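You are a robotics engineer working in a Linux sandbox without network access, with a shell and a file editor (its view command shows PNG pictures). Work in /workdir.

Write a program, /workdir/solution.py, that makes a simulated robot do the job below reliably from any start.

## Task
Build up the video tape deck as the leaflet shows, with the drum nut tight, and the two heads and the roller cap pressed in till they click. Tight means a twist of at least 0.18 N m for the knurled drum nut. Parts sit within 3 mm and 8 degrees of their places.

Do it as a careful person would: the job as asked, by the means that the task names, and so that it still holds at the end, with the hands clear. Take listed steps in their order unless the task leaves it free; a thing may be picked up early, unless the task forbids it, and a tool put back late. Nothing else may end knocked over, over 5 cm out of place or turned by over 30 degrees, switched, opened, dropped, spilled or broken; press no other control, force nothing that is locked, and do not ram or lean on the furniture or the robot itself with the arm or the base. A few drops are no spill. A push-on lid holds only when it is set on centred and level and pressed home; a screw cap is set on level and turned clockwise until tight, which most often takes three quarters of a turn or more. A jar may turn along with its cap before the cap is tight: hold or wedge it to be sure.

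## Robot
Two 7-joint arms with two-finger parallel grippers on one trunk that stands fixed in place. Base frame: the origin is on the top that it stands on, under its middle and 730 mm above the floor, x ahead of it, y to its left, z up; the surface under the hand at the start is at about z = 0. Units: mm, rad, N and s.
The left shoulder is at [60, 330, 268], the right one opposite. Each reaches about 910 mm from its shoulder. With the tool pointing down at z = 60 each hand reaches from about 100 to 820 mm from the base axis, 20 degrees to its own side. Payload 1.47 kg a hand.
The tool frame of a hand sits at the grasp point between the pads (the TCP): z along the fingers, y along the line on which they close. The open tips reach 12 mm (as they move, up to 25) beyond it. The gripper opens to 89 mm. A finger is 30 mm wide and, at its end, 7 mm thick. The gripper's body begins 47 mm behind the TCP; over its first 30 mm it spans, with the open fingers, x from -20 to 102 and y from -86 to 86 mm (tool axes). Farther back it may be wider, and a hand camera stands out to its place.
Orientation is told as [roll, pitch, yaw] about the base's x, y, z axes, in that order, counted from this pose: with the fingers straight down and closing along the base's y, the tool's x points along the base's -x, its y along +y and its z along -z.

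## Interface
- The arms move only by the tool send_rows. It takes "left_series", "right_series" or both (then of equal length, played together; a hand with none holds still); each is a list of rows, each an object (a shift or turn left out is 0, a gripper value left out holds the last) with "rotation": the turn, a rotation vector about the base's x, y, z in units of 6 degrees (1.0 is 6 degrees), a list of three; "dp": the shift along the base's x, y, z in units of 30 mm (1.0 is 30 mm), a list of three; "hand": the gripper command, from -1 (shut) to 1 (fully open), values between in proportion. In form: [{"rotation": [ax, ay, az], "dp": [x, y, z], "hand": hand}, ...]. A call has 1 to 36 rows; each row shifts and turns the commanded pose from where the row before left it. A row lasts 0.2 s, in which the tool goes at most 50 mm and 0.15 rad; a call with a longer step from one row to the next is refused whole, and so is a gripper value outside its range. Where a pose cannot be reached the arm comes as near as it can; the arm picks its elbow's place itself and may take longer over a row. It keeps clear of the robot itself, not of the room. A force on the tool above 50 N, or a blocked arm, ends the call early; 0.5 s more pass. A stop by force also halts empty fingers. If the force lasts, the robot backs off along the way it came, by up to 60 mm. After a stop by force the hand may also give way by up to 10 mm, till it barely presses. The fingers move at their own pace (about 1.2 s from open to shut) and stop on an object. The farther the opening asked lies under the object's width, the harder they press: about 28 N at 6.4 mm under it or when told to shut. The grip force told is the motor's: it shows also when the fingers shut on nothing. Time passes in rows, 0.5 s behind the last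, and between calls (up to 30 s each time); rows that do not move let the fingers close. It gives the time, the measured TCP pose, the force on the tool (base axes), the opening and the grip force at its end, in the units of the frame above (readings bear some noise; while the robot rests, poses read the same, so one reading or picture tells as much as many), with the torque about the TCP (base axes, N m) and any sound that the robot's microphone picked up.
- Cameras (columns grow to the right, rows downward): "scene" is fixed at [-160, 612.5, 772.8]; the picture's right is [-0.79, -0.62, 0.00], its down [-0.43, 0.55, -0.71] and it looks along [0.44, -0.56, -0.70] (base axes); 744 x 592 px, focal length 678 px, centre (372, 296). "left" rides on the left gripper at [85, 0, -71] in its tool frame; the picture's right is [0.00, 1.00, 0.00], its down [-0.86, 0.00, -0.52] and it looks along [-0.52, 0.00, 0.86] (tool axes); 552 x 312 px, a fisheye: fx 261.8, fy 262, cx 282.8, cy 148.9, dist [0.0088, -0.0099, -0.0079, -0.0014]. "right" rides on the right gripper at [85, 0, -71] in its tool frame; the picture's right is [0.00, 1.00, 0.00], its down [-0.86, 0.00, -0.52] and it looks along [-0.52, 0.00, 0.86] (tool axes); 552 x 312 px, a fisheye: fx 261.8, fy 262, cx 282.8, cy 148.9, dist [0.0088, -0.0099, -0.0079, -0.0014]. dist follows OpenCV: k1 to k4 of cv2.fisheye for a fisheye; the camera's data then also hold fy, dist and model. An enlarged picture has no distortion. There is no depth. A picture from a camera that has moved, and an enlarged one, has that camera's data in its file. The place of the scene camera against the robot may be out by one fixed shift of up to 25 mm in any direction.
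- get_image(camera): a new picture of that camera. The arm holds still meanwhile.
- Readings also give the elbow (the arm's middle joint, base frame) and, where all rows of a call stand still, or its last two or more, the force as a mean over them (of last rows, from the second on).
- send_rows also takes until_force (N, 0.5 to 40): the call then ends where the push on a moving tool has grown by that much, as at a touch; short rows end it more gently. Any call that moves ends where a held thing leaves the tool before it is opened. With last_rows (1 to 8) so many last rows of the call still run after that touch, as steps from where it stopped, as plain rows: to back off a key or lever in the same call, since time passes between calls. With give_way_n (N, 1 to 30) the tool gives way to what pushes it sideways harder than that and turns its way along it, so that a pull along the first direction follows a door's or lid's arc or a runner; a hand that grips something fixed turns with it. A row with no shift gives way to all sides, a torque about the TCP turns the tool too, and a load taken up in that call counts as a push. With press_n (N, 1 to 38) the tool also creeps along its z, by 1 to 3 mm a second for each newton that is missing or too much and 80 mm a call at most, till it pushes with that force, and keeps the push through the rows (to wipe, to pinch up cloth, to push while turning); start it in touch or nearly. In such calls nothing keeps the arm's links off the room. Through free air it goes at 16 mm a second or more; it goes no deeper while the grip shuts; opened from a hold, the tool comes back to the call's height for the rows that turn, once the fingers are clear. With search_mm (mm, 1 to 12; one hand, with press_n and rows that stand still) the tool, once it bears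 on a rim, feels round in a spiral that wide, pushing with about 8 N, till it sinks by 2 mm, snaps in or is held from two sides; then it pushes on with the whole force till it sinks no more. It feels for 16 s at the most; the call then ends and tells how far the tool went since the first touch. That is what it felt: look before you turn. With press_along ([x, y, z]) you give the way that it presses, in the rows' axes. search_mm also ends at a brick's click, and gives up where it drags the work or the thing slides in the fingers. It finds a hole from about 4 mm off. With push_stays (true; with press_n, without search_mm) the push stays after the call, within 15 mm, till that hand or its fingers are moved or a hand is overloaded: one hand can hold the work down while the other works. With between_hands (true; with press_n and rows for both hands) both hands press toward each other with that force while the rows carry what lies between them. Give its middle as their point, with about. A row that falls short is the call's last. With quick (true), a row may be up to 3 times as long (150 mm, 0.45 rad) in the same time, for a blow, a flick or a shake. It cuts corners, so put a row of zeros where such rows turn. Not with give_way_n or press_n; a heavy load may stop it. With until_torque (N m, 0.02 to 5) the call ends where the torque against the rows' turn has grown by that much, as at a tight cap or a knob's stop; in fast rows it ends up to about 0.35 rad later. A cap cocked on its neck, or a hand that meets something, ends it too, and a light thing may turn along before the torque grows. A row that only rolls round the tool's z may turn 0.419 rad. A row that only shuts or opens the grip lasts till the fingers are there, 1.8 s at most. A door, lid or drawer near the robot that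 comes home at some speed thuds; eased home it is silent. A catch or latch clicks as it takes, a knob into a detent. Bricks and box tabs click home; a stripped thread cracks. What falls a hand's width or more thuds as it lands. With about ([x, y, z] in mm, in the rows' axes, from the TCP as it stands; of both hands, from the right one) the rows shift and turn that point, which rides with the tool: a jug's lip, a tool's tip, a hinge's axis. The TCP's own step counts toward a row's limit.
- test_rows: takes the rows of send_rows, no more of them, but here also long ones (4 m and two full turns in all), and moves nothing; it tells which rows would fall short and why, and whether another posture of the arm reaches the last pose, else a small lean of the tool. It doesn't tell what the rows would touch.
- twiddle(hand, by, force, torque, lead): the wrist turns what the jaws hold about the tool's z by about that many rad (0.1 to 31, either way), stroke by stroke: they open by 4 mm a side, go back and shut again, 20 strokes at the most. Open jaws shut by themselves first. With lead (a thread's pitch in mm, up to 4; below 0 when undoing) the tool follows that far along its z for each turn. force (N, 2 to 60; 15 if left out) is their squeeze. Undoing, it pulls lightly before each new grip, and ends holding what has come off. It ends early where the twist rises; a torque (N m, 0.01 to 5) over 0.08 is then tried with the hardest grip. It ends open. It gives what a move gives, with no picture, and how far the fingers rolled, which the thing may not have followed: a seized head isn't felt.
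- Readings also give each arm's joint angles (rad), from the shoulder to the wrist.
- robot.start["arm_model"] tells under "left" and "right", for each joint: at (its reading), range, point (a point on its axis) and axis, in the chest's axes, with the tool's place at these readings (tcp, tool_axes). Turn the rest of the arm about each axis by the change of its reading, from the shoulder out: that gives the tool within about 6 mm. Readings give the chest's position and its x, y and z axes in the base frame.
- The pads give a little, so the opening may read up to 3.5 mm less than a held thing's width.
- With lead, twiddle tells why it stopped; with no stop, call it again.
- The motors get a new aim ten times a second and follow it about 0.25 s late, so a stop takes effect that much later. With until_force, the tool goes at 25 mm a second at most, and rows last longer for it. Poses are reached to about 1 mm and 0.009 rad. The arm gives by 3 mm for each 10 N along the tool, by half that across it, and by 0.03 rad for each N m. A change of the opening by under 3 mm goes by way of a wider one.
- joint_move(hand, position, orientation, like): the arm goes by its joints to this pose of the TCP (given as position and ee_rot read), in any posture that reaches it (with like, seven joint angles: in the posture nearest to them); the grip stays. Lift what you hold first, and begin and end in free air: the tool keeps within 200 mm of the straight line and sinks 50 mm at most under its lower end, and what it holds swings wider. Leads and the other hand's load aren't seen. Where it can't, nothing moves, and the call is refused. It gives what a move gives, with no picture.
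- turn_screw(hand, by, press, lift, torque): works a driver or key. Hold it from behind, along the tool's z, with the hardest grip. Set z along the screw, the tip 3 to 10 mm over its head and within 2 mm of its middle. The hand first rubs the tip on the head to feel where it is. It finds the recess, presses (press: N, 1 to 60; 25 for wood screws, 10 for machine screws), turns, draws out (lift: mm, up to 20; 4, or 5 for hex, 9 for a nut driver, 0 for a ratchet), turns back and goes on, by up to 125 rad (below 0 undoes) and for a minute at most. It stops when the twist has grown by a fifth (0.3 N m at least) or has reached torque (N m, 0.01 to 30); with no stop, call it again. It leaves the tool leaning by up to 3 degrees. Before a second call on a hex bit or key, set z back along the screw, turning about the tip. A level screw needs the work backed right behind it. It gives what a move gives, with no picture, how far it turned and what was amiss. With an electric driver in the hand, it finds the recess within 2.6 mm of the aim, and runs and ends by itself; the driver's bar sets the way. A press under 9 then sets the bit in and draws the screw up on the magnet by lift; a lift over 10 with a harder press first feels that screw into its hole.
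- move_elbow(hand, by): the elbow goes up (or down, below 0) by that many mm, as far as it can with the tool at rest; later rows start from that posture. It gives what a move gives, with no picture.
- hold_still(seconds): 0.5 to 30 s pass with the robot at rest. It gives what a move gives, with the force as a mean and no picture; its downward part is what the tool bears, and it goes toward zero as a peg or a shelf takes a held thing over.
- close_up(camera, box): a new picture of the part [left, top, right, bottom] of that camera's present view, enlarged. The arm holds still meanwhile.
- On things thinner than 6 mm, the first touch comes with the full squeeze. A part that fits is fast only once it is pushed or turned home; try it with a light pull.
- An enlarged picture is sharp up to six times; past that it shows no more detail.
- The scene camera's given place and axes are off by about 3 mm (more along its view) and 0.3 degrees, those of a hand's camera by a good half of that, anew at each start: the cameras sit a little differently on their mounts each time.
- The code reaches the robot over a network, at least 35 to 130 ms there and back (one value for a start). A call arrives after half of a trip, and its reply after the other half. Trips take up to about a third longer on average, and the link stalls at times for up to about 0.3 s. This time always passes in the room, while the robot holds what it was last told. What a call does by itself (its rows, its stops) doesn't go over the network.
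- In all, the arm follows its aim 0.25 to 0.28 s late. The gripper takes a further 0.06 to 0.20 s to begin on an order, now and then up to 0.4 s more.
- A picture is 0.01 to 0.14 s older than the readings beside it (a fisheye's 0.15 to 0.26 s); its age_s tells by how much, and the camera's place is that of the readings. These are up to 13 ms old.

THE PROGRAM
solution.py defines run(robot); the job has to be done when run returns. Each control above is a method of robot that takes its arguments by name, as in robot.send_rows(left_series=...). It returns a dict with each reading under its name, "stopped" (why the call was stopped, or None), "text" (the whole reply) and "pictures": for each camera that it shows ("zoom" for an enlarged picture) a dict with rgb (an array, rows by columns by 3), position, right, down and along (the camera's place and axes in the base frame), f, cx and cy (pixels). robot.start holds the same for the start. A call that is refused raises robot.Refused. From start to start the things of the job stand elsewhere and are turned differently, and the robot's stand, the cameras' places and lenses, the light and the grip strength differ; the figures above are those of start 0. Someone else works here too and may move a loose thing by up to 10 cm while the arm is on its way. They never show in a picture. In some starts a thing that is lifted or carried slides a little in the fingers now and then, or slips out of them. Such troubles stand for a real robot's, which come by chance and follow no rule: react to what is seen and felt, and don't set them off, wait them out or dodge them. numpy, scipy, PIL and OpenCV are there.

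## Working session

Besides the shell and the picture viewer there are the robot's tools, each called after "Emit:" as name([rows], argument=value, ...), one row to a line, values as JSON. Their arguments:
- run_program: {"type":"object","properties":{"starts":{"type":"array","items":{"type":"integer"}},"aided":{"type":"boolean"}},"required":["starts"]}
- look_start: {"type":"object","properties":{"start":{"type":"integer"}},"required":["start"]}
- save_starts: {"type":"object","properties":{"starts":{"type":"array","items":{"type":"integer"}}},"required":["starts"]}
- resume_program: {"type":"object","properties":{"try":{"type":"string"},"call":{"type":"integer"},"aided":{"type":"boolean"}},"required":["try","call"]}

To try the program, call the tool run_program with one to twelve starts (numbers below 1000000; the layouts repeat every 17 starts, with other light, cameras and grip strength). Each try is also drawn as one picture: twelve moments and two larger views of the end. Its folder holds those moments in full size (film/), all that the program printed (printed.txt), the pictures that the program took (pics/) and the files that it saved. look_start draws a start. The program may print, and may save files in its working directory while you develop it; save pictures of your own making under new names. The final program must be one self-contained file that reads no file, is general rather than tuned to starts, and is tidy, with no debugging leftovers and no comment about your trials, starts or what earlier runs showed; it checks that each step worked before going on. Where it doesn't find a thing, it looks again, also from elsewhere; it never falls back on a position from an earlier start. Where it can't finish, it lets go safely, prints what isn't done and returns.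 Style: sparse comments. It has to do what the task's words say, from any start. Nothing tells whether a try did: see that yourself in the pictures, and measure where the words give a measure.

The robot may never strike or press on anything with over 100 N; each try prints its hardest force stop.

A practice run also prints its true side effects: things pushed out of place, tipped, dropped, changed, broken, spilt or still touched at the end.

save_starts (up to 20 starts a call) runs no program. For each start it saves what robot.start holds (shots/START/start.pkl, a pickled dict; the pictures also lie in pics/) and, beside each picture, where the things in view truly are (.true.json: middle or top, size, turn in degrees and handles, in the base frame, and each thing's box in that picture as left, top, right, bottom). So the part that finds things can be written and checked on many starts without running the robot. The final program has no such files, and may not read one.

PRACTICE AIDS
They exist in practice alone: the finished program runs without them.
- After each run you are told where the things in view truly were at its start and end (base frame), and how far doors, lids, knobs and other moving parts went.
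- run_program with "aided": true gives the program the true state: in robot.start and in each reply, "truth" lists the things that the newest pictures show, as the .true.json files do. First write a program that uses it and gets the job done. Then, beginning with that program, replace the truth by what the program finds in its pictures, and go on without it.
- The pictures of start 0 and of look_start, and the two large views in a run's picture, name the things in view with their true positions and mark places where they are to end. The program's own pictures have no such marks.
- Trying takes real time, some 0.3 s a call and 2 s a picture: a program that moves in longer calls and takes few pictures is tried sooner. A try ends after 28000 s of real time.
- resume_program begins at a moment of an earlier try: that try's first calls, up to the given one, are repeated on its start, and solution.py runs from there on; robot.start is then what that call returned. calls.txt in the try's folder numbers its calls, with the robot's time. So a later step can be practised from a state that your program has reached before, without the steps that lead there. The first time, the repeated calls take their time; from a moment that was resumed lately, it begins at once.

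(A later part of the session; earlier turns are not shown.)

```bash
cd /workdir; mkdir -p tools out; cat > tools/tab.py <<'E'
import json,glob,pickle
for s in range(17):
    T={}
    for c in ['scene','left','right']:
        for t in json.load(open(f'shots/{s}/pics/000_{c}.true.json'))['things']:
            T[(t['name'],tuple(t['centre']))]=t
    d=pickle.load(open(f'shots/{s}/start.pkl','rb'))
    print('==',s,d['left_position'],d['right_position'],d['chest position'],d['pictures']['scene']['position'], d['left_ee_rot'], d['right_ee_rot'])
    for k in sorted(T):
        t=T[k]; print('  %-24s %-20s %-18s yaw %5d tilt %3d z %s'%(t['name'],[int(x) for x in t['centre']],[int(x) for x in t['size']],t['yaw'],t['tilt'],t['foot_top_z']), {a:b for a,b in t.items() if a not in ('name','centre','size','yaw','tilt','foot_top_z','box')} or '')
E
python3 tools/tab.py; python3 -c "
from PIL import Image
for k in range(3):
    W=Image.new('RGB',(744*3,592*2))
    for i in range(6):
        s=k*6+i
        if s<17: W.paste(Image.open(f'shots/{s}/pics/000_scene.png'),(744*(i%3),592*(i//3)))
    W.save(f'out/scenes{k}.png')
"
```

```text
== 0 [377.7, 267.2, 360.7] [456.0, -79.8, 252.2] [0.0, -0.1, 268.0] [-160.   612.5  772.8] [0.0, -0.002, 0.0] [0.0, 0.0, 0.0]
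  black reel table         [471, -305, 22]      [50, 50, 26]       yaw    95 tilt   0 z [9.0, 35.0] 
  dull lower drum          [177, 366, 9]        [58, 58, 18]       yaw  -174 tilt   0 z [0.0, 18.0] 
  green-topped head drum   [476, 206, 17]       [58, 58, 16]       yaw   -17 tilt   0 z [9.0, 25.0] 
  grey reel table          [214, -391, 21]      [50, 50, 26]       yaw  -143 tilt  20 z [-3.0, 45.0] 
  knurled drum nut         [171, 277, 7]        [27, 26, 14]       yaw    60 tilt   0 z [0.0, 14.0] 
  large white gear         [451, -213, 19]      [55, 55, 20]       yaw   -77 tilt   0 z [9.0, 29.0] 
  orange clutch wheel      [401, -291, 19]      [38, 38, 20]       yaw   106 tilt   0 z [9.0, 29.0] 
  red erase head           [236, 441, 15]       [14, 18, 30]       yaw   173 tilt   0 z [0.0, 30.0] 
  rubber pinch roller      [261, -297, 20]      [22, 21, 22]       yaw    78 tilt   0 z [9.0, 31.0] 
  silver sound head        [412, 168, 9]        [26, 18, 30]       yaw  -146 tilt  90 z [0.0, 18.0] 
  small blue gear          [269, -212, 19]      [33, 33, 20]       yaw  -103 tilt   0 z [9.0, 29.0] 
  tape deck leaflet        [661, -9, 133]       [420, 193, 265]    yaw   -89 tilt   0 z [0.0, 265.0] 
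  video tape deck          [363, -11, 42]       [270, 200, 83]     yaw   -82 tilt   0 z [0.0, 83.0] 
  white guide roller       [195, 60, 13]        [15, 15, 25]       yaw    94 tilt   0 z [0.0, 25.0] 
  white guide roller       [596, 241, 13]       [15, 15, 25]       yaw    17 tilt   0 z [0.0, 25.0] 
  yellow roller cap        [466, -454, 6]       [16, 16, 12]       yaw   -89 tilt   0 z [0.0, 12.0] 
== 1 [409.6, 215.3, 268.8] [362.7, -147.8, 329.5] [-0.0, 0.1, 267.9] [-84.4 -14.6 768. ] [0.0, 0.0, 0.0] [0.0, 0.0, -0.002]
  black reel table         [423, -303, 22]      [50, 50, 26]       yaw   120 tilt   0 z [9.0, 35.0] 
  drum and head board      [330, 256, 5]        [220, 300, 9]      yaw   -86 tilt   0 z [0.0, 9.0] 
  dull lower drum          [463, 325, 18]       [58, 58, 18]       yaw  -130 tilt   0 z [9.0, 27.0] 
  green-topped head drum   [320, 133, 14]       [58, 58, 16]       yaw  -134 tilt  13 z [-3.0, 31.0] 
  grey reel table          [100, -122, 13]      [50, 50, 26]       yaw   -53 tilt   0 z [0.0, 26.0] 
  knurled drum nut         [168, 354, 12]       [27, 26, 14]       yaw  -126 tilt  45 z [-5.0, 28.0] 
  large white gear         [45, -456, 10]       [55, 55, 20]       yaw     1 tilt   0 z [0.0, 20.0] 
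  orange clutch wheel      [321, -420, 19]      [38, 38, 20]       yaw   -46 tilt   0 z [9.0, 29.0] 
  red erase head           [213, 15, 15]        [14, 18, 30]       yaw   159 tilt   0 z [0.0, 30.0] 
  rubber pinch roller      [330, -489, 11]      [22, 21, 22]       yaw   -40 tilt   0 z [0.0, 22.0] 
  silver sound head        [218, 277, 24]       [26, 18, 30]       yaw   -36 tilt   0 z [9.0, 39.0] 
  small blue gear          [590, -337, 10]      [33, 33, 20]       yaw  -159 tilt   0 z [0.0, 20.0] 
  video tape deck          [371, -72, 42]       [270, 200, 83]     yaw    88 tilt   0 z [0.0, 83.0] 
  white guide roller       [170, 82, 13]        [15, 15, 25]       yaw   -47 tilt   0 z [0.0, 25.0] 
  white guide roller       [329, 226, 22]       [15, 15, 25]       yaw   107 tilt   0 z [9.0, 34.0] 
  yellow roller cap        [214, -341, 15]      [16, 16, 12]       yaw   -10 tilt   0 z [9.0, 21.0] 
== 2 [380.7, 429.7, 361.2] [462.9, 11.8, 295.1] [0.0, -0.1, 267.9] [  88.7  -75.3 1087.4] [0.0, 0.0, -0.002] [0.0, 0.0, -0.002]
  black reel table         [567, -375, 13]      [50, 50, 26]       yaw   101 tilt   0 z [0.0, 26.0] 
  dull lower drum          [582, 324, 9]        [58, 58, 18]       yaw   -20 tilt   0 z [0.0, 18.0] 
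  green-topped head drum   [433, 216, 17]       [58, 58, 16]       yaw  -109 tilt   0 z [9.0, 25.0] 
  grey reel table          [340, -226, 22]      [50, 50, 26]       yaw   150 tilt   0 z [9.0, 35.0] 
  knurled drum nut         [212, 363, 16]       [27, 26, 14]       yaw  -119 tilt   0 z [9.0, 23.0] 
  large white gear         [428, -203, 19]      [55, 55, 20]       yaw   109 tilt   0 z [9.0, 29.0] 
  orange clutch wheel      [178, 9, 10]         [38, 38, 20]       yaw    38 tilt   0 z [0.0, 20.0] 
  parts carton             [343, 563, 343]      [82, 86, 56]       yaw   170 tilt   0 z [315.0, 371.0] 
  red erase head           [424, 461, 15]       [14, 18, 30]       yaw  -127 tilt   0 z [0.0, 30.0] 
  rubber pinch roller      [257, -287, 20]      [22, 21, 22]       yaw   -57 tilt   0 z [9.0, 31.0] 
  silver sound head        [216, 298, 24]       [26, 18, 30]       yaw   110 tilt   0 z [9.0, 39.0] 
  small blue gear          [426, -468, 10]      [33, 33, 20]       yaw   112 tilt   0 z [0.0, 20.0] 
  video tape deck          [393, -2, 42]        [270, 200, 83]     yaw    99 tilt   0 z [0.0, 83.0] 
  white guide roller       [345, 413, 22]       [15, 15, 25]       yaw    97 tilt   0 z [9.0, 34.0] 
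  white guide roller       [423, 367, 22]       [15, 15, 25]       yaw   -72 tilt   0 z [9.0, 34.0] 
  yellow roller cap        [452, -306, 15]      [16, 16, 12]       yaw    -7 tilt   0 z [9.0, 21.0] 
== 3 [366.4, 282.7, 354.0] [388.5, -49.9, 328.5] [-0.0, -0.1, 267.8] [-78.   -9.4 773.2] [0.0, 0.0, -0.002] [0.0, 0.0, -0.002]
  black reel table         [234, -363, 22]      [50, 50, 26]       yaw   109 tilt   0 z [9.0, 35.0] 
  dull lower drum          [568, 268, 9]        [58, 58, 18]       yaw     5 tilt   0 z [0.0, 18.0] 
  green-topped head drum   [594, 363, 8]        [58, 58, 16]       yaw   123 tilt   0 z [0.0, 16.0] 
  grey reel table          [554, -281, 13]      [50, 50, 26]       yaw    88 tilt   0 z [0.0, 26.0] 
  knurled drum nut         [268, 210, 16]       [27, 26, 14]       yaw   128 tilt   0 z [9.0, 23.0] 
  large white gear         [649, -319, 10]      [55, 55, 20]       yaw    51 tilt   0 z [0.0, 20.0] 
  orange clutch wheel      [442, -426, 17]      [38, 38, 20]       yaw   -13 tilt  23 z [-2.0, 35.0] 
  parts carton             [343, 563, 343]      [82, 86, 56]       yaw   170 tilt   0 z [315.0, 371.0] 
  red erase head           [415, 333, 24]       [14, 18, 30]       yaw   -38 tilt   0 z [9.0, 39.0] 
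  rubber pinch roller      [299, -424, 20]      [22, 21, 22]       yaw   -98 tilt   0 z [9.0, 31.0] 
  silver sound head        [235, 323, 24]       [26, 18, 30]       yaw  -112 tilt   0 z [9.0, 39.0] 
  small blue gear          [481, -270, 19]      [33, 33, 20]       yaw  -108 tilt   0 z [9.0, 29.0] 
  video tape deck          [379, -33, 42]       [270, 200, 83]     yaw   162 tilt   0 z [0.0, 83.0] 
  white guide roller       [185, 266, 13]       [15, 15, 25]       yaw    30 tilt   0 z [0.0, 25.0] 
  white guide roller       [357, 155, 13]       [15, 15, 25]       yaw  -140 tilt   0 z [0.0, 25.0] 
  yellow roller cap        [387, -282, 15]      [16, 16, 12]       yaw   164 tilt   0 z [9.0, 21.0] 
== 4 [468.4, 320.8, 263.3] [451.1, -103.2, 252.8] [-0.1, 0.0, 268.0] [-79.5  -4.2 771.2] [0.0, 0.0, 0.0] [0.0, 0.0, 0.0]
  black reel table         [367, -311, 22]      [50, 50, 26]       yaw  -109 tilt   0 z [9.0, 35.0] 
  dull lower drum          [249, 235, 18]       [58, 58, 18]       yaw  -164 tilt   0 z [9.0, 27.0] 
  green-topped head drum   [421, 435, 13]       [58, 58, 16]       yaw    40 tilt  10 z [-2.0, 28.0] 
  grey reel table          [488, -424, 20]      [50, 50, 26]       yaw  -149 tilt  19 z [-3.0, 44.0] 
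  knurled drum nut         [580, 267, 7]        [27, 26, 14]       yaw  -179 tilt   0 z [0.0, 14.0] 
  large white gear         [415, -224, 19]      [55, 55, 20]       yaw   139 tilt   0 z [9.0, 29.0] 
  orange clutch wheel      [321, -177, 17]      [38, 38, 20]       yaw    57 tilt  25 z [-3.0, 37.0] 
  red erase head           [240, 342, 24]       [14, 18, 30]       yaw    38 tilt   0 z [9.0, 39.0] 
  rubber pinch roller      [180, 2, 11]         [22, 21, 22]       yaw   157 tilt   0 z [0.0, 22.0] 
  silver sound head        [274, 436, 15]       [26, 18, 30]       yaw  -155 tilt   0 z [0.0, 30.0] 
  small blue gear          [211, -337, 19]      [33, 33, 20]       yaw    71 tilt   0 z [9.0, 29.0] 
  tape deck leaflet        [650, -11, 133]      [420, 193, 265]    yaw   -89 tilt   0 z [0.0, 265.0] 
  video tape deck          [394, 14, 42]        [270, 200, 83]     yaw   -82 tilt   0 z [0.0, 83.0] 
  white guide roller       [318, 381, 22]       [15, 15, 25]       yaw    12 tilt   0 z [9.0, 34.0] 
  white guide roller       [333, 296, 22]       [15, 15, 25]       yaw  -170 tilt   0 z [9.0, 34.0] 
  yellow roller cap        [243, -204, 15]      [16, 16, 12]       yaw   112 tilt   0 z [9.0, 21.0] 
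== 5 [394.3, 360.3, 311.9] [388.9, -45.6, 328.5] [-0.1, 0.2, 268.1] [-83.8 -11.2 768. ] [0.0, 0.0, 0.0] [0.0, 0.0, 0.0]
  black reel table         [583, -354, 13]      [50, 50, 26]       yaw    62 tilt   0 z [0.0, 26.0] 
  dull lower drum          [195, 321, 18]       [58, 58, 18]       yaw    32 tilt   0 z [9.0, 27.0] 
  green-topped head drum   [459, 321, 17]       [58, 58, 16]       yaw  -138 tilt   0 z [9.0, 25.0] 
  grey reel table          [283, -265, 22]      [50, 50, 26]       yaw    18 tilt   0 z [9.0, 35.0] 
  knurled drum nut         [240, 152, 16]       [27, 26, 14]       yaw    77 tilt   0 z [9.0, 23.0] 
  large white gear         [465, -360, 19]      [55, 55, 20]       yaw   -11 tilt   0 z [9.0, 29.0] 
  orange clutch wheel      [165, -313, 17]      [38, 38, 20]       yaw   134 tilt  25 z [-4.0, 37.0] 
  red erase head           [271, 357, 24]       [14, 18, 30]       yaw   -12 tilt   0 z [9.0, 39.0] 
  rubber pinch roller      [355, -468, 10]      [22, 21, 22]       yaw     3 tilt  90 z [0.0, 21.0] 
  silver sound head        [459, 396, 15]       [26, 18, 30]       yaw   -96 tilt   0 z [0.0, 30.0] 
  small blue gear          [219, -484, 10]      [33, 33, 20]       yaw   109 tilt   0 z [0.0, 20.0] 
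  thick copper wire spool  [413, 516, 345]      [80, 80, 60]       yaw    86 tilt   0 z [315.0, 375.0] 
  video tape deck          [268, -44, 42]       [270, 200, 83]     yaw  -144 tilt   0 z [0.0, 83.0] 
  white guide roller       [375, 130, 7]        [15, 15, 25]       yaw   158 tilt  90 z [-3.0, 17.0] 
  white guide roller       [409, 180, 22]       [15, 15, 25]       yaw    98 tilt   0 z [9.0, 34.0] 
  yellow roller cap        [445, -235, 15]      [16, 16, 12]       yaw   159 tilt   0 z [9.0, 21.0] 
== 6 [363.5, 286.2, 344.0] [386.2, -66.2, 300.5] [-0.1, 0.1, 267.9] [-31.8 431.1 893.5] [0.0, 0.0, 0.0] [0.0, 0.0, 0.0]
  black reel table         [242, -413, 22]      [50, 50, 26]       yaw    53 tilt   0 z [9.0, 35.0] 
  dull lower drum          [425, 225, 18]       [58, 58, 18]       yaw   154 tilt   0 z [9.0, 27.0] 
  green-topped head drum   [317, 325, 17]       [58, 58, 16]       yaw  -149 tilt   0 z [9.0, 25.0] 
  grey reel table          [186, -150, 13]      [50, 50, 26]       yaw   -84 tilt   0 z [0.0, 26.0] 
  knurled drum nut         [183, 215, 7]        [27, 26, 14]       yaw   158 tilt   0 z [0.0, 14.0] 
  large white gear         [456, -241, 19]      [55, 55, 20]       yaw   -53 tilt   0 z [9.0, 29.0] 
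  orange clutch wheel      [176, 17, 10]        [38, 38, 20]       yaw  -105 tilt   0 z [0.0, 20.0] 
  parts carton             [343, 563, 343]      [82, 86, 56]       yaw   170 tilt   0 z [315.0, 371.0] 
  red erase head           [202, 314, 7]        [14, 18, 30]       yaw  -113 tilt  90 z [0.0, 14.0] 
  rubber pinch roller      [270, -309, 20]      [22, 21, 22]       yaw   -67 tilt   0 z [9.0, 31.0] 
  silver sound head        [259, 152, 15]       [26, 18, 30]       yaw  -151 tilt   0 z [0.0, 30.0] 
  small blue gear          [253, -213, 17]      [33, 33, 20]       yaw   143 tilt  35 z [-4.0, 39.0] 
  video tape deck          [403, 4, 42]         [270, 200, 83]     yaw   -91 tilt   0 z [0.0, 83.0] 
  white guide roller       [184, 161, 13]       [15, 15, 25]       yaw   -36 tilt   0 z [0.0, 25.0] 
  white guide roller       [487, 218, 22]       [15, 15, 25]       yaw    90 tilt   0 z [9.0, 34.0] 
  yellow roller cap        [471, -407, 15]      [16, 16, 12]       yaw    69 tilt   0 z [9.0, 21.0] 
== 7 [406.4, 346.4, 295.3] [461.6, -34.8, 255.9] [-0.0, -0.0, 267.9] [ -98.7   94.5 1063.6] [0.0, 0.0, 0.0] [0.0, 0.0, 0.0]
  black reel table         [307, -366, 22]      [50, 50, 26]       yaw    79 tilt   0 z [9.0, 35.0] 
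  dull lower drum          [462, 355, 18]       [58, 58, 18]       yaw    32 tilt   0 z [9.0, 27.0] 
  green-topped head drum   [281, 380, 17]       [58, 58, 16]       yaw   150 tilt   0 z [9.0, 25.0] 
  grey reel table          [305, -251, 22]      [50, 50, 26]       yaw   -62 tilt   0 z [9.0, 35.0] 
  knurled drum nut         [334, 183, 16]       [27, 26, 14]       yaw    83 tilt   0 z [9.0, 23.0] 
  large white gear         [499, -415, 15]      [55, 55, 20]       yaw   -80 tilt  11 z [-1.0, 31.0] 
  orange clutch wheel      [248, -480, 14]      [38, 38, 20]       yaw   132 tilt  14 z [-2.0, 31.0] 
  red erase head           [220, 178, 24]       [14, 18, 30]       yaw   138 tilt   0 z [9.0, 39.0] 
  rubber pinch roller      [346, -174, 11]      [22, 21, 22]       yaw  -133 tilt   0 z [0.0, 22.0] 
  silver sound head        [515, 218, 15]       [26, 18, 30]       yaw    38 tilt   0 z [0.0, 30.0] 
  small blue gear          [166, -253, 17]      [33, 33, 20]       yaw  -103 tilt  29 z [-2.0, 35.0] 
  thick copper wire spool  [413, 516, 345]      [80, 80, 60]       yaw    86 tilt   0 z [315.0, 375.0] 
  video tape deck          [228, -29, 42]       [270, 200, 83]     yaw    -3 tilt   0 z [0.0, 83.0] 
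  white guide roller       [192, 116, 13]       [15, 15, 25]       yaw    60 tilt   0 z [0.0, 25.0] 
  white guide roller       [234, 302, 22]       [15, 15, 25]       yaw    91 tilt   0 z [9.0, 34.0] 
  yellow roller cap        [422, -494, 6]       [16, 16, 12]       yaw   102 tilt   0 z [0.0, 12.0] 
== 8 [461.2, 321.5, 278.5] [386.4, -64.9, 309.5] [0.1, 0.2, 268.0] [-82.4  -3.1 768.6] [0.0, 0.001, 0.0] [0.0, 0.0, 0.0]
  black reel table         [358, -341, 22]      [50, 50, 26]       yaw   -37 tilt   0 z [9.0, 35.0] 
  dull lower drum          [358, 316, 18]       [58, 58, 18]       yaw     3 tilt   0 z [9.0, 27.0] 
  green-topped head drum   [522, 245, 17]       [58, 58, 16]       yaw   105 tilt   0 z [9.0, 25.0] 
  grey reel table          [357, -483, 18]      [50, 50, 26]       yaw  -145 tilt  13 z [-2.0, 39.0] 
  knurled drum nut         [215, 283, 7]        [27, 26, 14]       yaw   -88 tilt   0 z [0.0, 14.0] 
  large white gear         [569, -475, 10]      [55, 55, 20]       yaw  -117 tilt   0 z [0.0, 20.0] 
  orange clutch wheel      [320, -231, 15]      [38, 38, 20]       yaw  -105 tilt  17 z [-1.0, 32.0] 
  red erase head           [252, 151, 24]       [14, 18, 30]       yaw   -11 tilt   0 z [9.0, 39.0] 
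  rubber pinch roller      [463, -183, 11]      [22, 21, 22]       yaw    13 tilt   0 z [0.0, 22.0] 
  silver sound head        [361, 395, 15]       [26, 18, 30]       yaw    43 tilt   0 z [0.0, 30.0] 
  small blue gear          [464, -306, 19]      [33, 33, 20]       yaw   124 tilt   0 z [9.0, 29.0] 
  thick copper wire spool  [463, 516, 345]      [80, 80, 60]       yaw    87 tilt   0 z [315.0, 375.0] 
  video tape deck          [296, -12, 42]       [270, 200, 83]     yaw   -10 tilt   0 z [0.0, 83.0] 
  white guide roller       [333, 245, 22]       [15, 15, 25]       yaw   112 tilt   0 z [9.0, 34.0] 
  white guide roller       [544, 379, 13]       [15, 15, 25]       yaw    -4 tilt   0 z [0.0, 25.0] 
  yellow roller cap        [170, -449, 6]       [16, 16, 12]       yaw   -22 tilt   0 z [0.0, 12.0] 
== 9 [331.4, 322.9, 361.1] [462.5, 12.0, 252.4] [-0.0, -0.2, 268.0] [ -43.7   67.2 1063.3] [0.0, 0.0, 0.0] [0.0, 0.0, -0.002]
  black reel table         [431, -282, 22]      [50, 50, 26]       yaw  -169 tilt   0 z [9.0, 35.0] 
  dull lower drum          [214, 234, 18]       [58, 58, 18]       yaw  -149 tilt   0 z [9.0, 27.0] 
  green-topped head drum   [557, 305, 8]        [58, 58, 16]       yaw    85 tilt   0 z [0.0, 16.0] 
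  grey reel table          [420, -182, 21]      [50, 50, 26]       yaw   102 tilt  21 z [-1.0, 43.0] 
  knurled drum nut         [326, 224, 16]       [27, 26, 14]       yaw   -84 tilt   0 z [9.0, 23.0] 
  large white gear         [512, -245, 17]      [55, 55, 20]       yaw    84 tilt  15 z [-1.0, 34.0] 
  orange clutch wheel      [214, -272, 19]      [38, 38, 20]       yaw   104 tilt   0 z [9.0, 29.0] 
  parts carton             [343, 563, 343]      [82, 86, 56]       yaw   170 tilt   0 z [315.0, 371.0] 
  red erase head           [212, 387, 24]       [14, 18, 30]       yaw    25 tilt   0 z [9.0, 39.0] 
  rubber pinch roller      [338, -167, 11]      [22, 21, 22]       yaw   115 tilt   0 z [0.0, 22.0] 
  silver sound head        [431, 234, 24]       [26, 18, 30]       yaw    87 tilt   0 z [9.0, 39.0] 
  small blue gear          [496, -321, 19]      [33, 33, 20]       yaw  -145 tilt   0 z [9.0, 29.0] 
  video tape deck          [335, -8, 42]        [270, 200, 83]     yaw   -12 tilt   0 z [0.0, 83.0] 
  white guide roller       [267, 341, 22]       [15, 15, 25]       yaw   155 tilt   0 z [9.0, 34.0] 
  white guide roller       [416, 321, 22]       [15, 15, 25]       yaw   -81 tilt   0 z [9.0, 34.0] 
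  yellow roller cap        [237, -446, 6]       [16, 16, 12]       yaw   -28 tilt   0 z [0.0, 12.0] 
== 10 [384.9, 256.7, 312.3] [388.6, -48.0, 320.0] [0.0, 0.0, 267.9] [-8.110e+01 -3.000e-01  7.697e+02] [0.002, -0.002, 0.002] [0.0, 0.0, 0.0]
  black reel table         [476, -346, 22]      [50, 50, 26]       yaw    84 tilt   0 z [9.0, 35.0] 
  drum and head board      [368, 282, 5]        [220, 300, 9]      yaw   -89 tilt   0 z [0.0, 9.0] 
  dull lower drum          [520, 321, 18]       [58, 58, 18]       yaw   -69 tilt  18 z [-3.0, 38.0] 
  green-topped head drum   [343, 448, 8]        [58, 58, 16]       yaw   -94 tilt   0 z [0.0, 16.0] 
  grey reel table          [450, -241, 22]      [50, 50, 26]       yaw  -170 tilt   0 z [9.0, 35.0] 
  knurled drum nut         [281, 282, 16]       [27, 26, 14]       yaw   178 tilt   0 z [9.0, 23.0] 
  large white gear         [213, -403, 19]      [55, 55, 20]       yaw  -177 tilt   0 z [9.0, 29.0] 
  orange clutch wheel      [197, 0, 10]         [38, 38, 20]       yaw    -1 tilt   0 z [0.0, 20.0] 
  red erase head           [233, 193, 24]       [14, 18, 30]       yaw    78 tilt   0 z [9.0, 39.0] 
  rubber pinch roller      [401, -186, 11]      [22, 21, 22]       yaw   -58 tilt   0 z [0.0, 22.0] 
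  silver sound head        [407, 300, 24]       [26, 18, 30]       yaw   114 tilt   0 z [9.0, 39.0] 
  small blue gear          [213, -191, 10]      [33, 33, 20]       yaw   -72 tilt   0 z [0.0, 20.0] 
  video tape deck          [418, -16, 42]       [270, 200, 83]     yaw   -88 tilt   0 z [0.0, 83.0] 
  white guide roller       [185, 370, 13]       [15, 15, 25]       yaw   -17 tilt   0 z [0.0, 25.0] 
  white guide roller       [371, 243, 22]       [15, 15, 25]       yaw    48 tilt   0 z [9.0, 34.0] 
  yellow roller cap        [403, -446, 6]       [16, 16, 12]       yaw   -67 tilt   0 z [0.0, 12.0] 
== 11 [428.9, 174.1, 301.1] [413.5, -208.0, 319.9] [0.2, -0.0, 268.2] [  44.   -10.7 1089.2] [0.0, 0.0, 0.0] [0.0, 0.0, 0.0]
  black reel table         [176, -209, 22]      [50, 50, 26]       yaw    83 tilt   0 z [9.0, 35.0] 
  dull lower drum          [273, 184, 16]       [58, 58, 18]       yaw  -133 tilt  15 z [-3.0, 36.0] 
  green-topped head drum   [370, 207, 17]       [58, 58, 16]       yaw    67 tilt   0 z [9.0, 25.0] 
  grey reel table          [273, -361, 22]      [50, 50, 26]       yaw    91 tilt   0 z [9.0, 35.0] 
  knurled drum nut         [431, 382, 16]       [27, 26, 14]       yaw   -88 tilt   0 z [9.0, 23.0] 
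  large white gear         [435, -212, 19]      [55, 55, 20]       yaw    67 tilt   0 z [9.0, 29.0] 
  orange clutch wheel      [344, -391, 19]      [38, 38, 20]       yaw   150 tilt   0 z [9.0, 29.0] 
  red erase head           [161, 205, 9]        [14, 18, 30]       yaw    80 tilt  90 z [0.0, 18.0] 
  rubber pinch roller      [161, -351, 20]      [22, 21, 22]       yaw   -75 tilt   0 z [9.0, 31.0] 
  silver sound head        [457, 275, 24]       [26, 18, 30]       yaw   -86 tilt   0 z [9.0, 39.0] 
  small blue gear          [178, -293, 19]      [33, 33, 20]       yaw  -156 tilt   0 z [9.0, 29.0] 
  tape deck leaflet        [610, 7, 133]        [420, 193, 265]    yaw   -90 tilt   0 z [0.0, 265.0] 
  video tape deck          [260, -13, 42]       [270, 200, 83]     yaw   -12 tilt   0 z [0.0, 83.0] 
  white guide roller       [478, 21, 13]        [15, 15, 25]       yaw  -157 tilt   0 z [0.0, 25.0] 
  white guide roller       [517, 379, 13]       [15, 15, 25]       yaw    -4 tilt   0 z [0.0, 25.0] 
  yellow roller cap        [432, -314, 15]      [16, 16, 12]       yaw  -174 tilt   0 z [9.0, 21.0] 
== 12 [498.3, 354.0, 266.6] [390.0, -34.1, 319.1] [-0.0, -0.1, 268.1] [-83.1  -3.2 768. ] [0.0, 0.0, 0.0] [0.0, 0.0, 0.0]
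  black reel table         [187, -55, 13]       [50, 50, 26]       yaw    46 tilt   0 z [0.0, 26.0] 
  dull lower drum          [295, 323, 18]       [58, 58, 18]       yaw    12 tilt   0 z [9.0, 27.0] 
  green-topped head drum   [441, 204, 17]       [58, 58, 16]       yaw  -114 tilt   0 z [9.0, 25.0] 
  grey reel table          [225, -372, 22]      [50, 50, 26]       yaw   142 tilt   0 z [9.0, 35.0] 
  knurled drum nut         [360, 448, 7]        [27, 26, 14]       yaw   107 tilt   0 z [0.0, 14.0] 
  large white gear         [438, -313, 19]      [55, 55, 20]       yaw    36 tilt   0 z [9.0, 29.0] 
  orange clutch wheel      [476, -218, 16]      [38, 38, 20]       yaw    44 tilt  20 z [-3.0, 35.0] 
  red erase head           [236, 296, 24]       [14, 18, 30]       yaw   104 tilt   0 z [9.0, 39.0] 
  rubber pinch roller      [203, -240, 10]      [22, 21, 22]       yaw   -97 tilt  90 z [-4.0, 25.0] 
  silver sound head        [237, 169, 9]        [26, 18, 30]       yaw   136 tilt  90 z [0.0, 18.0] 
  small blue gear          [297, -411, 19]      [33, 33, 20]       yaw   173 tilt   0 z [9.0, 29.0] 
  thick copper wire spool  [463, 566, 345]      [80, 80, 60]       yaw    86 tilt   0 z [315.0, 375.0] 
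  video tape deck          [380, 11, 42]        [270, 200, 83]     yaw   -92 tilt   0 z [0.0, 83.0] 
  white guide roller       [513, 419, 13]       [15, 15, 25]       yaw    30 tilt   0 z [0.0, 25.0] 
  white guide roller       [532, 255, 13]       [15, 15, 25]       yaw   -70 tilt   0 z [0.0, 25.0] 
  yellow roller cap        [354, -414, 15]      [16, 16, 12]       yaw     2 tilt   0 z [9.0, 21.0] 
== 13 [437.8, 417.9, 317.1] [386.7, -61.7, 302.3] [-0.1, 0.3, 268.1] [ -24.9   -6.1 1441.9] [-0.001, 0.0, 0.0] [0.0, 0.0, 0.0]
  black reel table         [396, -285, 22]      [50, 50, 26]       yaw   142 tilt   0 z [9.0, 35.0] 
  dull lower drum          [269, 349, 18]       [58, 58, 18]       yaw    30 tilt   0 z [9.0, 27.0] 
  green-topped head drum   [250, 263, 17]       [58, 58, 16]       yaw    94 tilt   0 z [9.0, 25.0] 
  grey reel table          [569, -281, 13]      [50, 50, 26]       yaw    75 tilt   0 z [0.0, 26.0] 
  knurled drum nut         [626, 342, 7]        [27, 26, 14]       yaw   100 tilt   0 z [0.0, 14.0] 
  large white gear         [443, -419, 19]      [55, 55, 20]       yaw   -70 tilt   0 z [9.0, 29.0] 
  orange clutch wheel      [239, -302, 19]      [38, 38, 20]       yaw    15 tilt   0 z [9.0, 29.0] 
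  red erase head           [94, 183, 15]        [14, 18, 30]       yaw  -159 tilt   0 z [0.0, 30.0] 
  rubber pinch roller      [515, -100, 11]      [22, 21, 22]       yaw   132 tilt   0 z [0.0, 22.0] 
  silver sound head        [604, 280, 15]       [26, 18, 30]       yaw     7 tilt   0 z [0.0, 30.0] 
  small blue gear          [297, -301, 19]      [33, 33, 20]       yaw    93 tilt   0 z [9.0, 29.0] 
  thick copper wire spool  [463, 566, 345]      [80, 80, 60]       yaw    87 tilt   0 z [315.0, 375.0] 
  video tape deck          [297, 22, 42]        [270, 200, 83]     yaw  -162 tilt   0 z [0.0, 83.0] 
  white guide roller       [251, 173, 7]        [15, 15, 25]       yaw   179 tilt  90 z [-3.0, 17.0] 
  white guide roller       [525, 9, 13]         [15, 15, 25]       yaw   -23 tilt   0 z [0.0, 25.0] 
  yellow roller cap        [298, -423, 15]      [16, 16, 12]       yaw   -15 tilt   0 z [9.0, 21.0] 
== 14 [393.1, 244.6, 320.8] [451.7, -101.2, 280.8] [-0.0, 0.0, 267.9] [-191.2  436.8  921.9] [0.0, 0.0, 0.0] [0.0, 0.0, 0.0]
  black reel table         [350, -469, 22]      [50, 50, 26]       yaw    16 tilt   0 z [9.0, 35.0] 
  dull lower drum          [417, 377, 18]       [58, 58, 18]       yaw  -155 tilt  18 z [-3.0, 38.0] 
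  green-topped head drum   [140, -78, 8]        [58, 58, 16]       yaw   -37 tilt   0 z [0.0, 16.0] 
  grey reel table          [452, -333, 22]      [50, 50, 26]       yaw    78 tilt   0 z [9.0, 35.0] 
  knurled drum nut         [264, 157, 16]       [27, 26, 14]       yaw    43 tilt   0 z [9.0, 23.0] 
  large white gear         [479, -446, 19]      [55, 55, 20]       yaw     6 tilt   0 z [9.0, 29.0] 
  orange clutch wheel      [269, -368, 19]      [38, 38, 20]       yaw    83 tilt   0 z [9.0, 29.0] 
  red erase head           [482, 205, 15]       [14, 18, 30]       yaw   138 tilt   0 z [0.0, 30.0] 
  rubber pinch roller      [180, -165, 11]      [22, 21, 22]       yaw   160 tilt   0 z [0.0, 22.0] 
  silver sound head        [308, 406, 15]       [26, 18, 30]       yaw    91 tilt   0 z [0.0, 30.0] 
  small blue gear          [382, -378, 19]      [33, 33, 20]       yaw  -108 tilt   0 z [9.0, 29.0] 
  tape deck leaflet        [605, -50, 133]      [420, 193, 265]    yaw   -90 tilt   0 z [0.0, 265.0] 
  video tape deck          [330, -46, 42]       [270, 200, 83]     yaw   -88 tilt   0 z [0.0, 83.0] 
  white guide roller       [165, 78, 13]        [15, 15, 25]       yaw    51 tilt   0 z [0.0, 25.0] 
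  white guide roller       [419, 268, 22]       [15, 15, 25]       yaw   -23 tilt   0 z [9.0, 34.0] 
  yellow roller cap        [368, -214, 6]       [16, 16, 12]       yaw  -135 tilt   0 z [0.0, 12.0] 
== 15 [348.1, 305.0, 361.5] [461.9, -32.7, 322.1] [0.1, -0.0, 268.1] [ -75.9  -32.5 1084.5] [0.0, 0.0, 0.001] [0.0, -0.002, 0.0]
  black reel table         [320, -403, 22]      [50, 50, 26]       yaw  -153 tilt   0 z [9.0, 35.0] 
  dull lower drum          [273, 232, 18]       [58, 58, 18]       yaw  -117 tilt   0 z [9.0, 27.0] 
  green-topped head drum   [504, 260, 17]       [58, 58, 16]       yaw   136 tilt   0 z [9.0, 25.0] 
  grey reel table          [310, -224, 22]      [50, 50, 26]       yaw  -100 tilt   0 z [9.0, 35.0] 
  knurled drum nut         [270, 444, 7]        [27, 26, 14]       yaw   -49 tilt   0 z [0.0, 14.0] 
  large white gear         [461, -197, 19]      [55, 55, 20]       yaw   100 tilt   0 z [9.0, 29.0] 
  orange clutch wheel      [227, -186, 17]      [38, 38, 20]       yaw   -44 tilt  27 z [-4.0, 38.0] 
  parts carton             [343, 563, 343]      [82, 86, 56]       yaw   170 tilt   0 z [315.0, 371.0] 
  red erase head           [508, 64, 15]        [14, 18, 30]       yaw   -27 tilt   0 z [0.0, 30.0] 
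  rubber pinch roller      [472, -258, 20]      [22, 21, 22]       yaw    52 tilt   0 z [9.0, 31.0] 
  silver sound head        [409, 49, 15]        [26, 18, 30]       yaw   -20 tilt   0 z [0.0, 30.0] 
  small blue gear          [241, -348, 19]      [33, 33, 20]       yaw    50 tilt   0 z [9.0, 29.0] 
  video tape deck          [205, 12, 42]        [270, 200, 83]     yaw   107 tilt   0 z [0.0, 83.0] 
  white guide roller       [148, 257, 13]       [15, 15, 25]       yaw  -177 tilt   0 z [0.0, 25.0] 
  white guide roller       [481, 445, 13]       [15, 15, 25]       yaw   -30 tilt   0 z [0.0, 25.0] 
  yellow roller cap        [223, -295, 15]      [16, 16, 12]       yaw   101 tilt   0 z [9.0, 21.0] 
== 16 [333.8, 204.1, 355.1] [387.8, -54.2, 349.7] [0.1, -0.0, 268.0] [-81.5 -12.3 770.1] [0.0, 0.0, 0.0] [0.0, 0.0, 0.0]
  black reel table         [487, -280, 22]      [50, 50, 26]       yaw  -101 tilt   0 z [9.0, 35.0] 
  dull lower drum          [448, 313, 18]       [58, 58, 18]       yaw  -112 tilt   0 z [9.0, 27.0] 
  green-topped head drum   [322, 187, 17]       [58, 58, 16]       yaw   -58 tilt   0 z [9.0, 25.0] 
  grey reel table          [165, -158, 13]      [50, 50, 26]       yaw    13 tilt   0 z [0.0, 26.0] 
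  knurled drum nut         [463, 394, 11]       [27, 26, 14]       yaw   114 tilt  44 z [-6.0, 28.0] 
  large white gear         [512, -468, 10]      [55, 55, 20]       yaw   -44 tilt   0 z [0.0, 20.0] 
  orange clutch wheel      [219, -352, 19]      [38, 38, 20]       yaw    37 tilt   0 z [9.0, 29.0] 
  parts carton             [343, 563, 343]      [82, 86, 56]       yaw   170 tilt   0 z [315.0, 371.0] 
  red erase head           [306, 258, 24]       [14, 18, 30]       yaw    25 tilt   0 z [9.0, 39.0] 
  rubber pinch roller      [507, -227, 20]      [22, 21, 22]       yaw   121 tilt   0 z [9.0, 31.0] 
  silver sound head        [509, 163, 15]       [26, 18, 30]       yaw    94 tilt   0 z [0.0, 30.0] 
  small blue gear          [521, -370, 16]      [33, 33, 20]       yaw  -142 tilt  27 z [-3.0, 36.0] 
  video tape deck          [376, -24, 42]       [270, 200, 83]     yaw     3 tilt   0 z [0.0, 83.0] 
  white guide roller       [184, 79, 13]        [15, 15, 25]       yaw   127 tilt   0 z [0.0, 25.0] 
  white guide roller       [251, 305, 22]       [15, 15, 25]       yaw  -103 tilt   0 z [9.0, 34.0] 
  yellow roller cap        [190, -457, 6]       [16, 16, 12]       yaw   161 tilt   0 z [0.0, 12.0] 
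```

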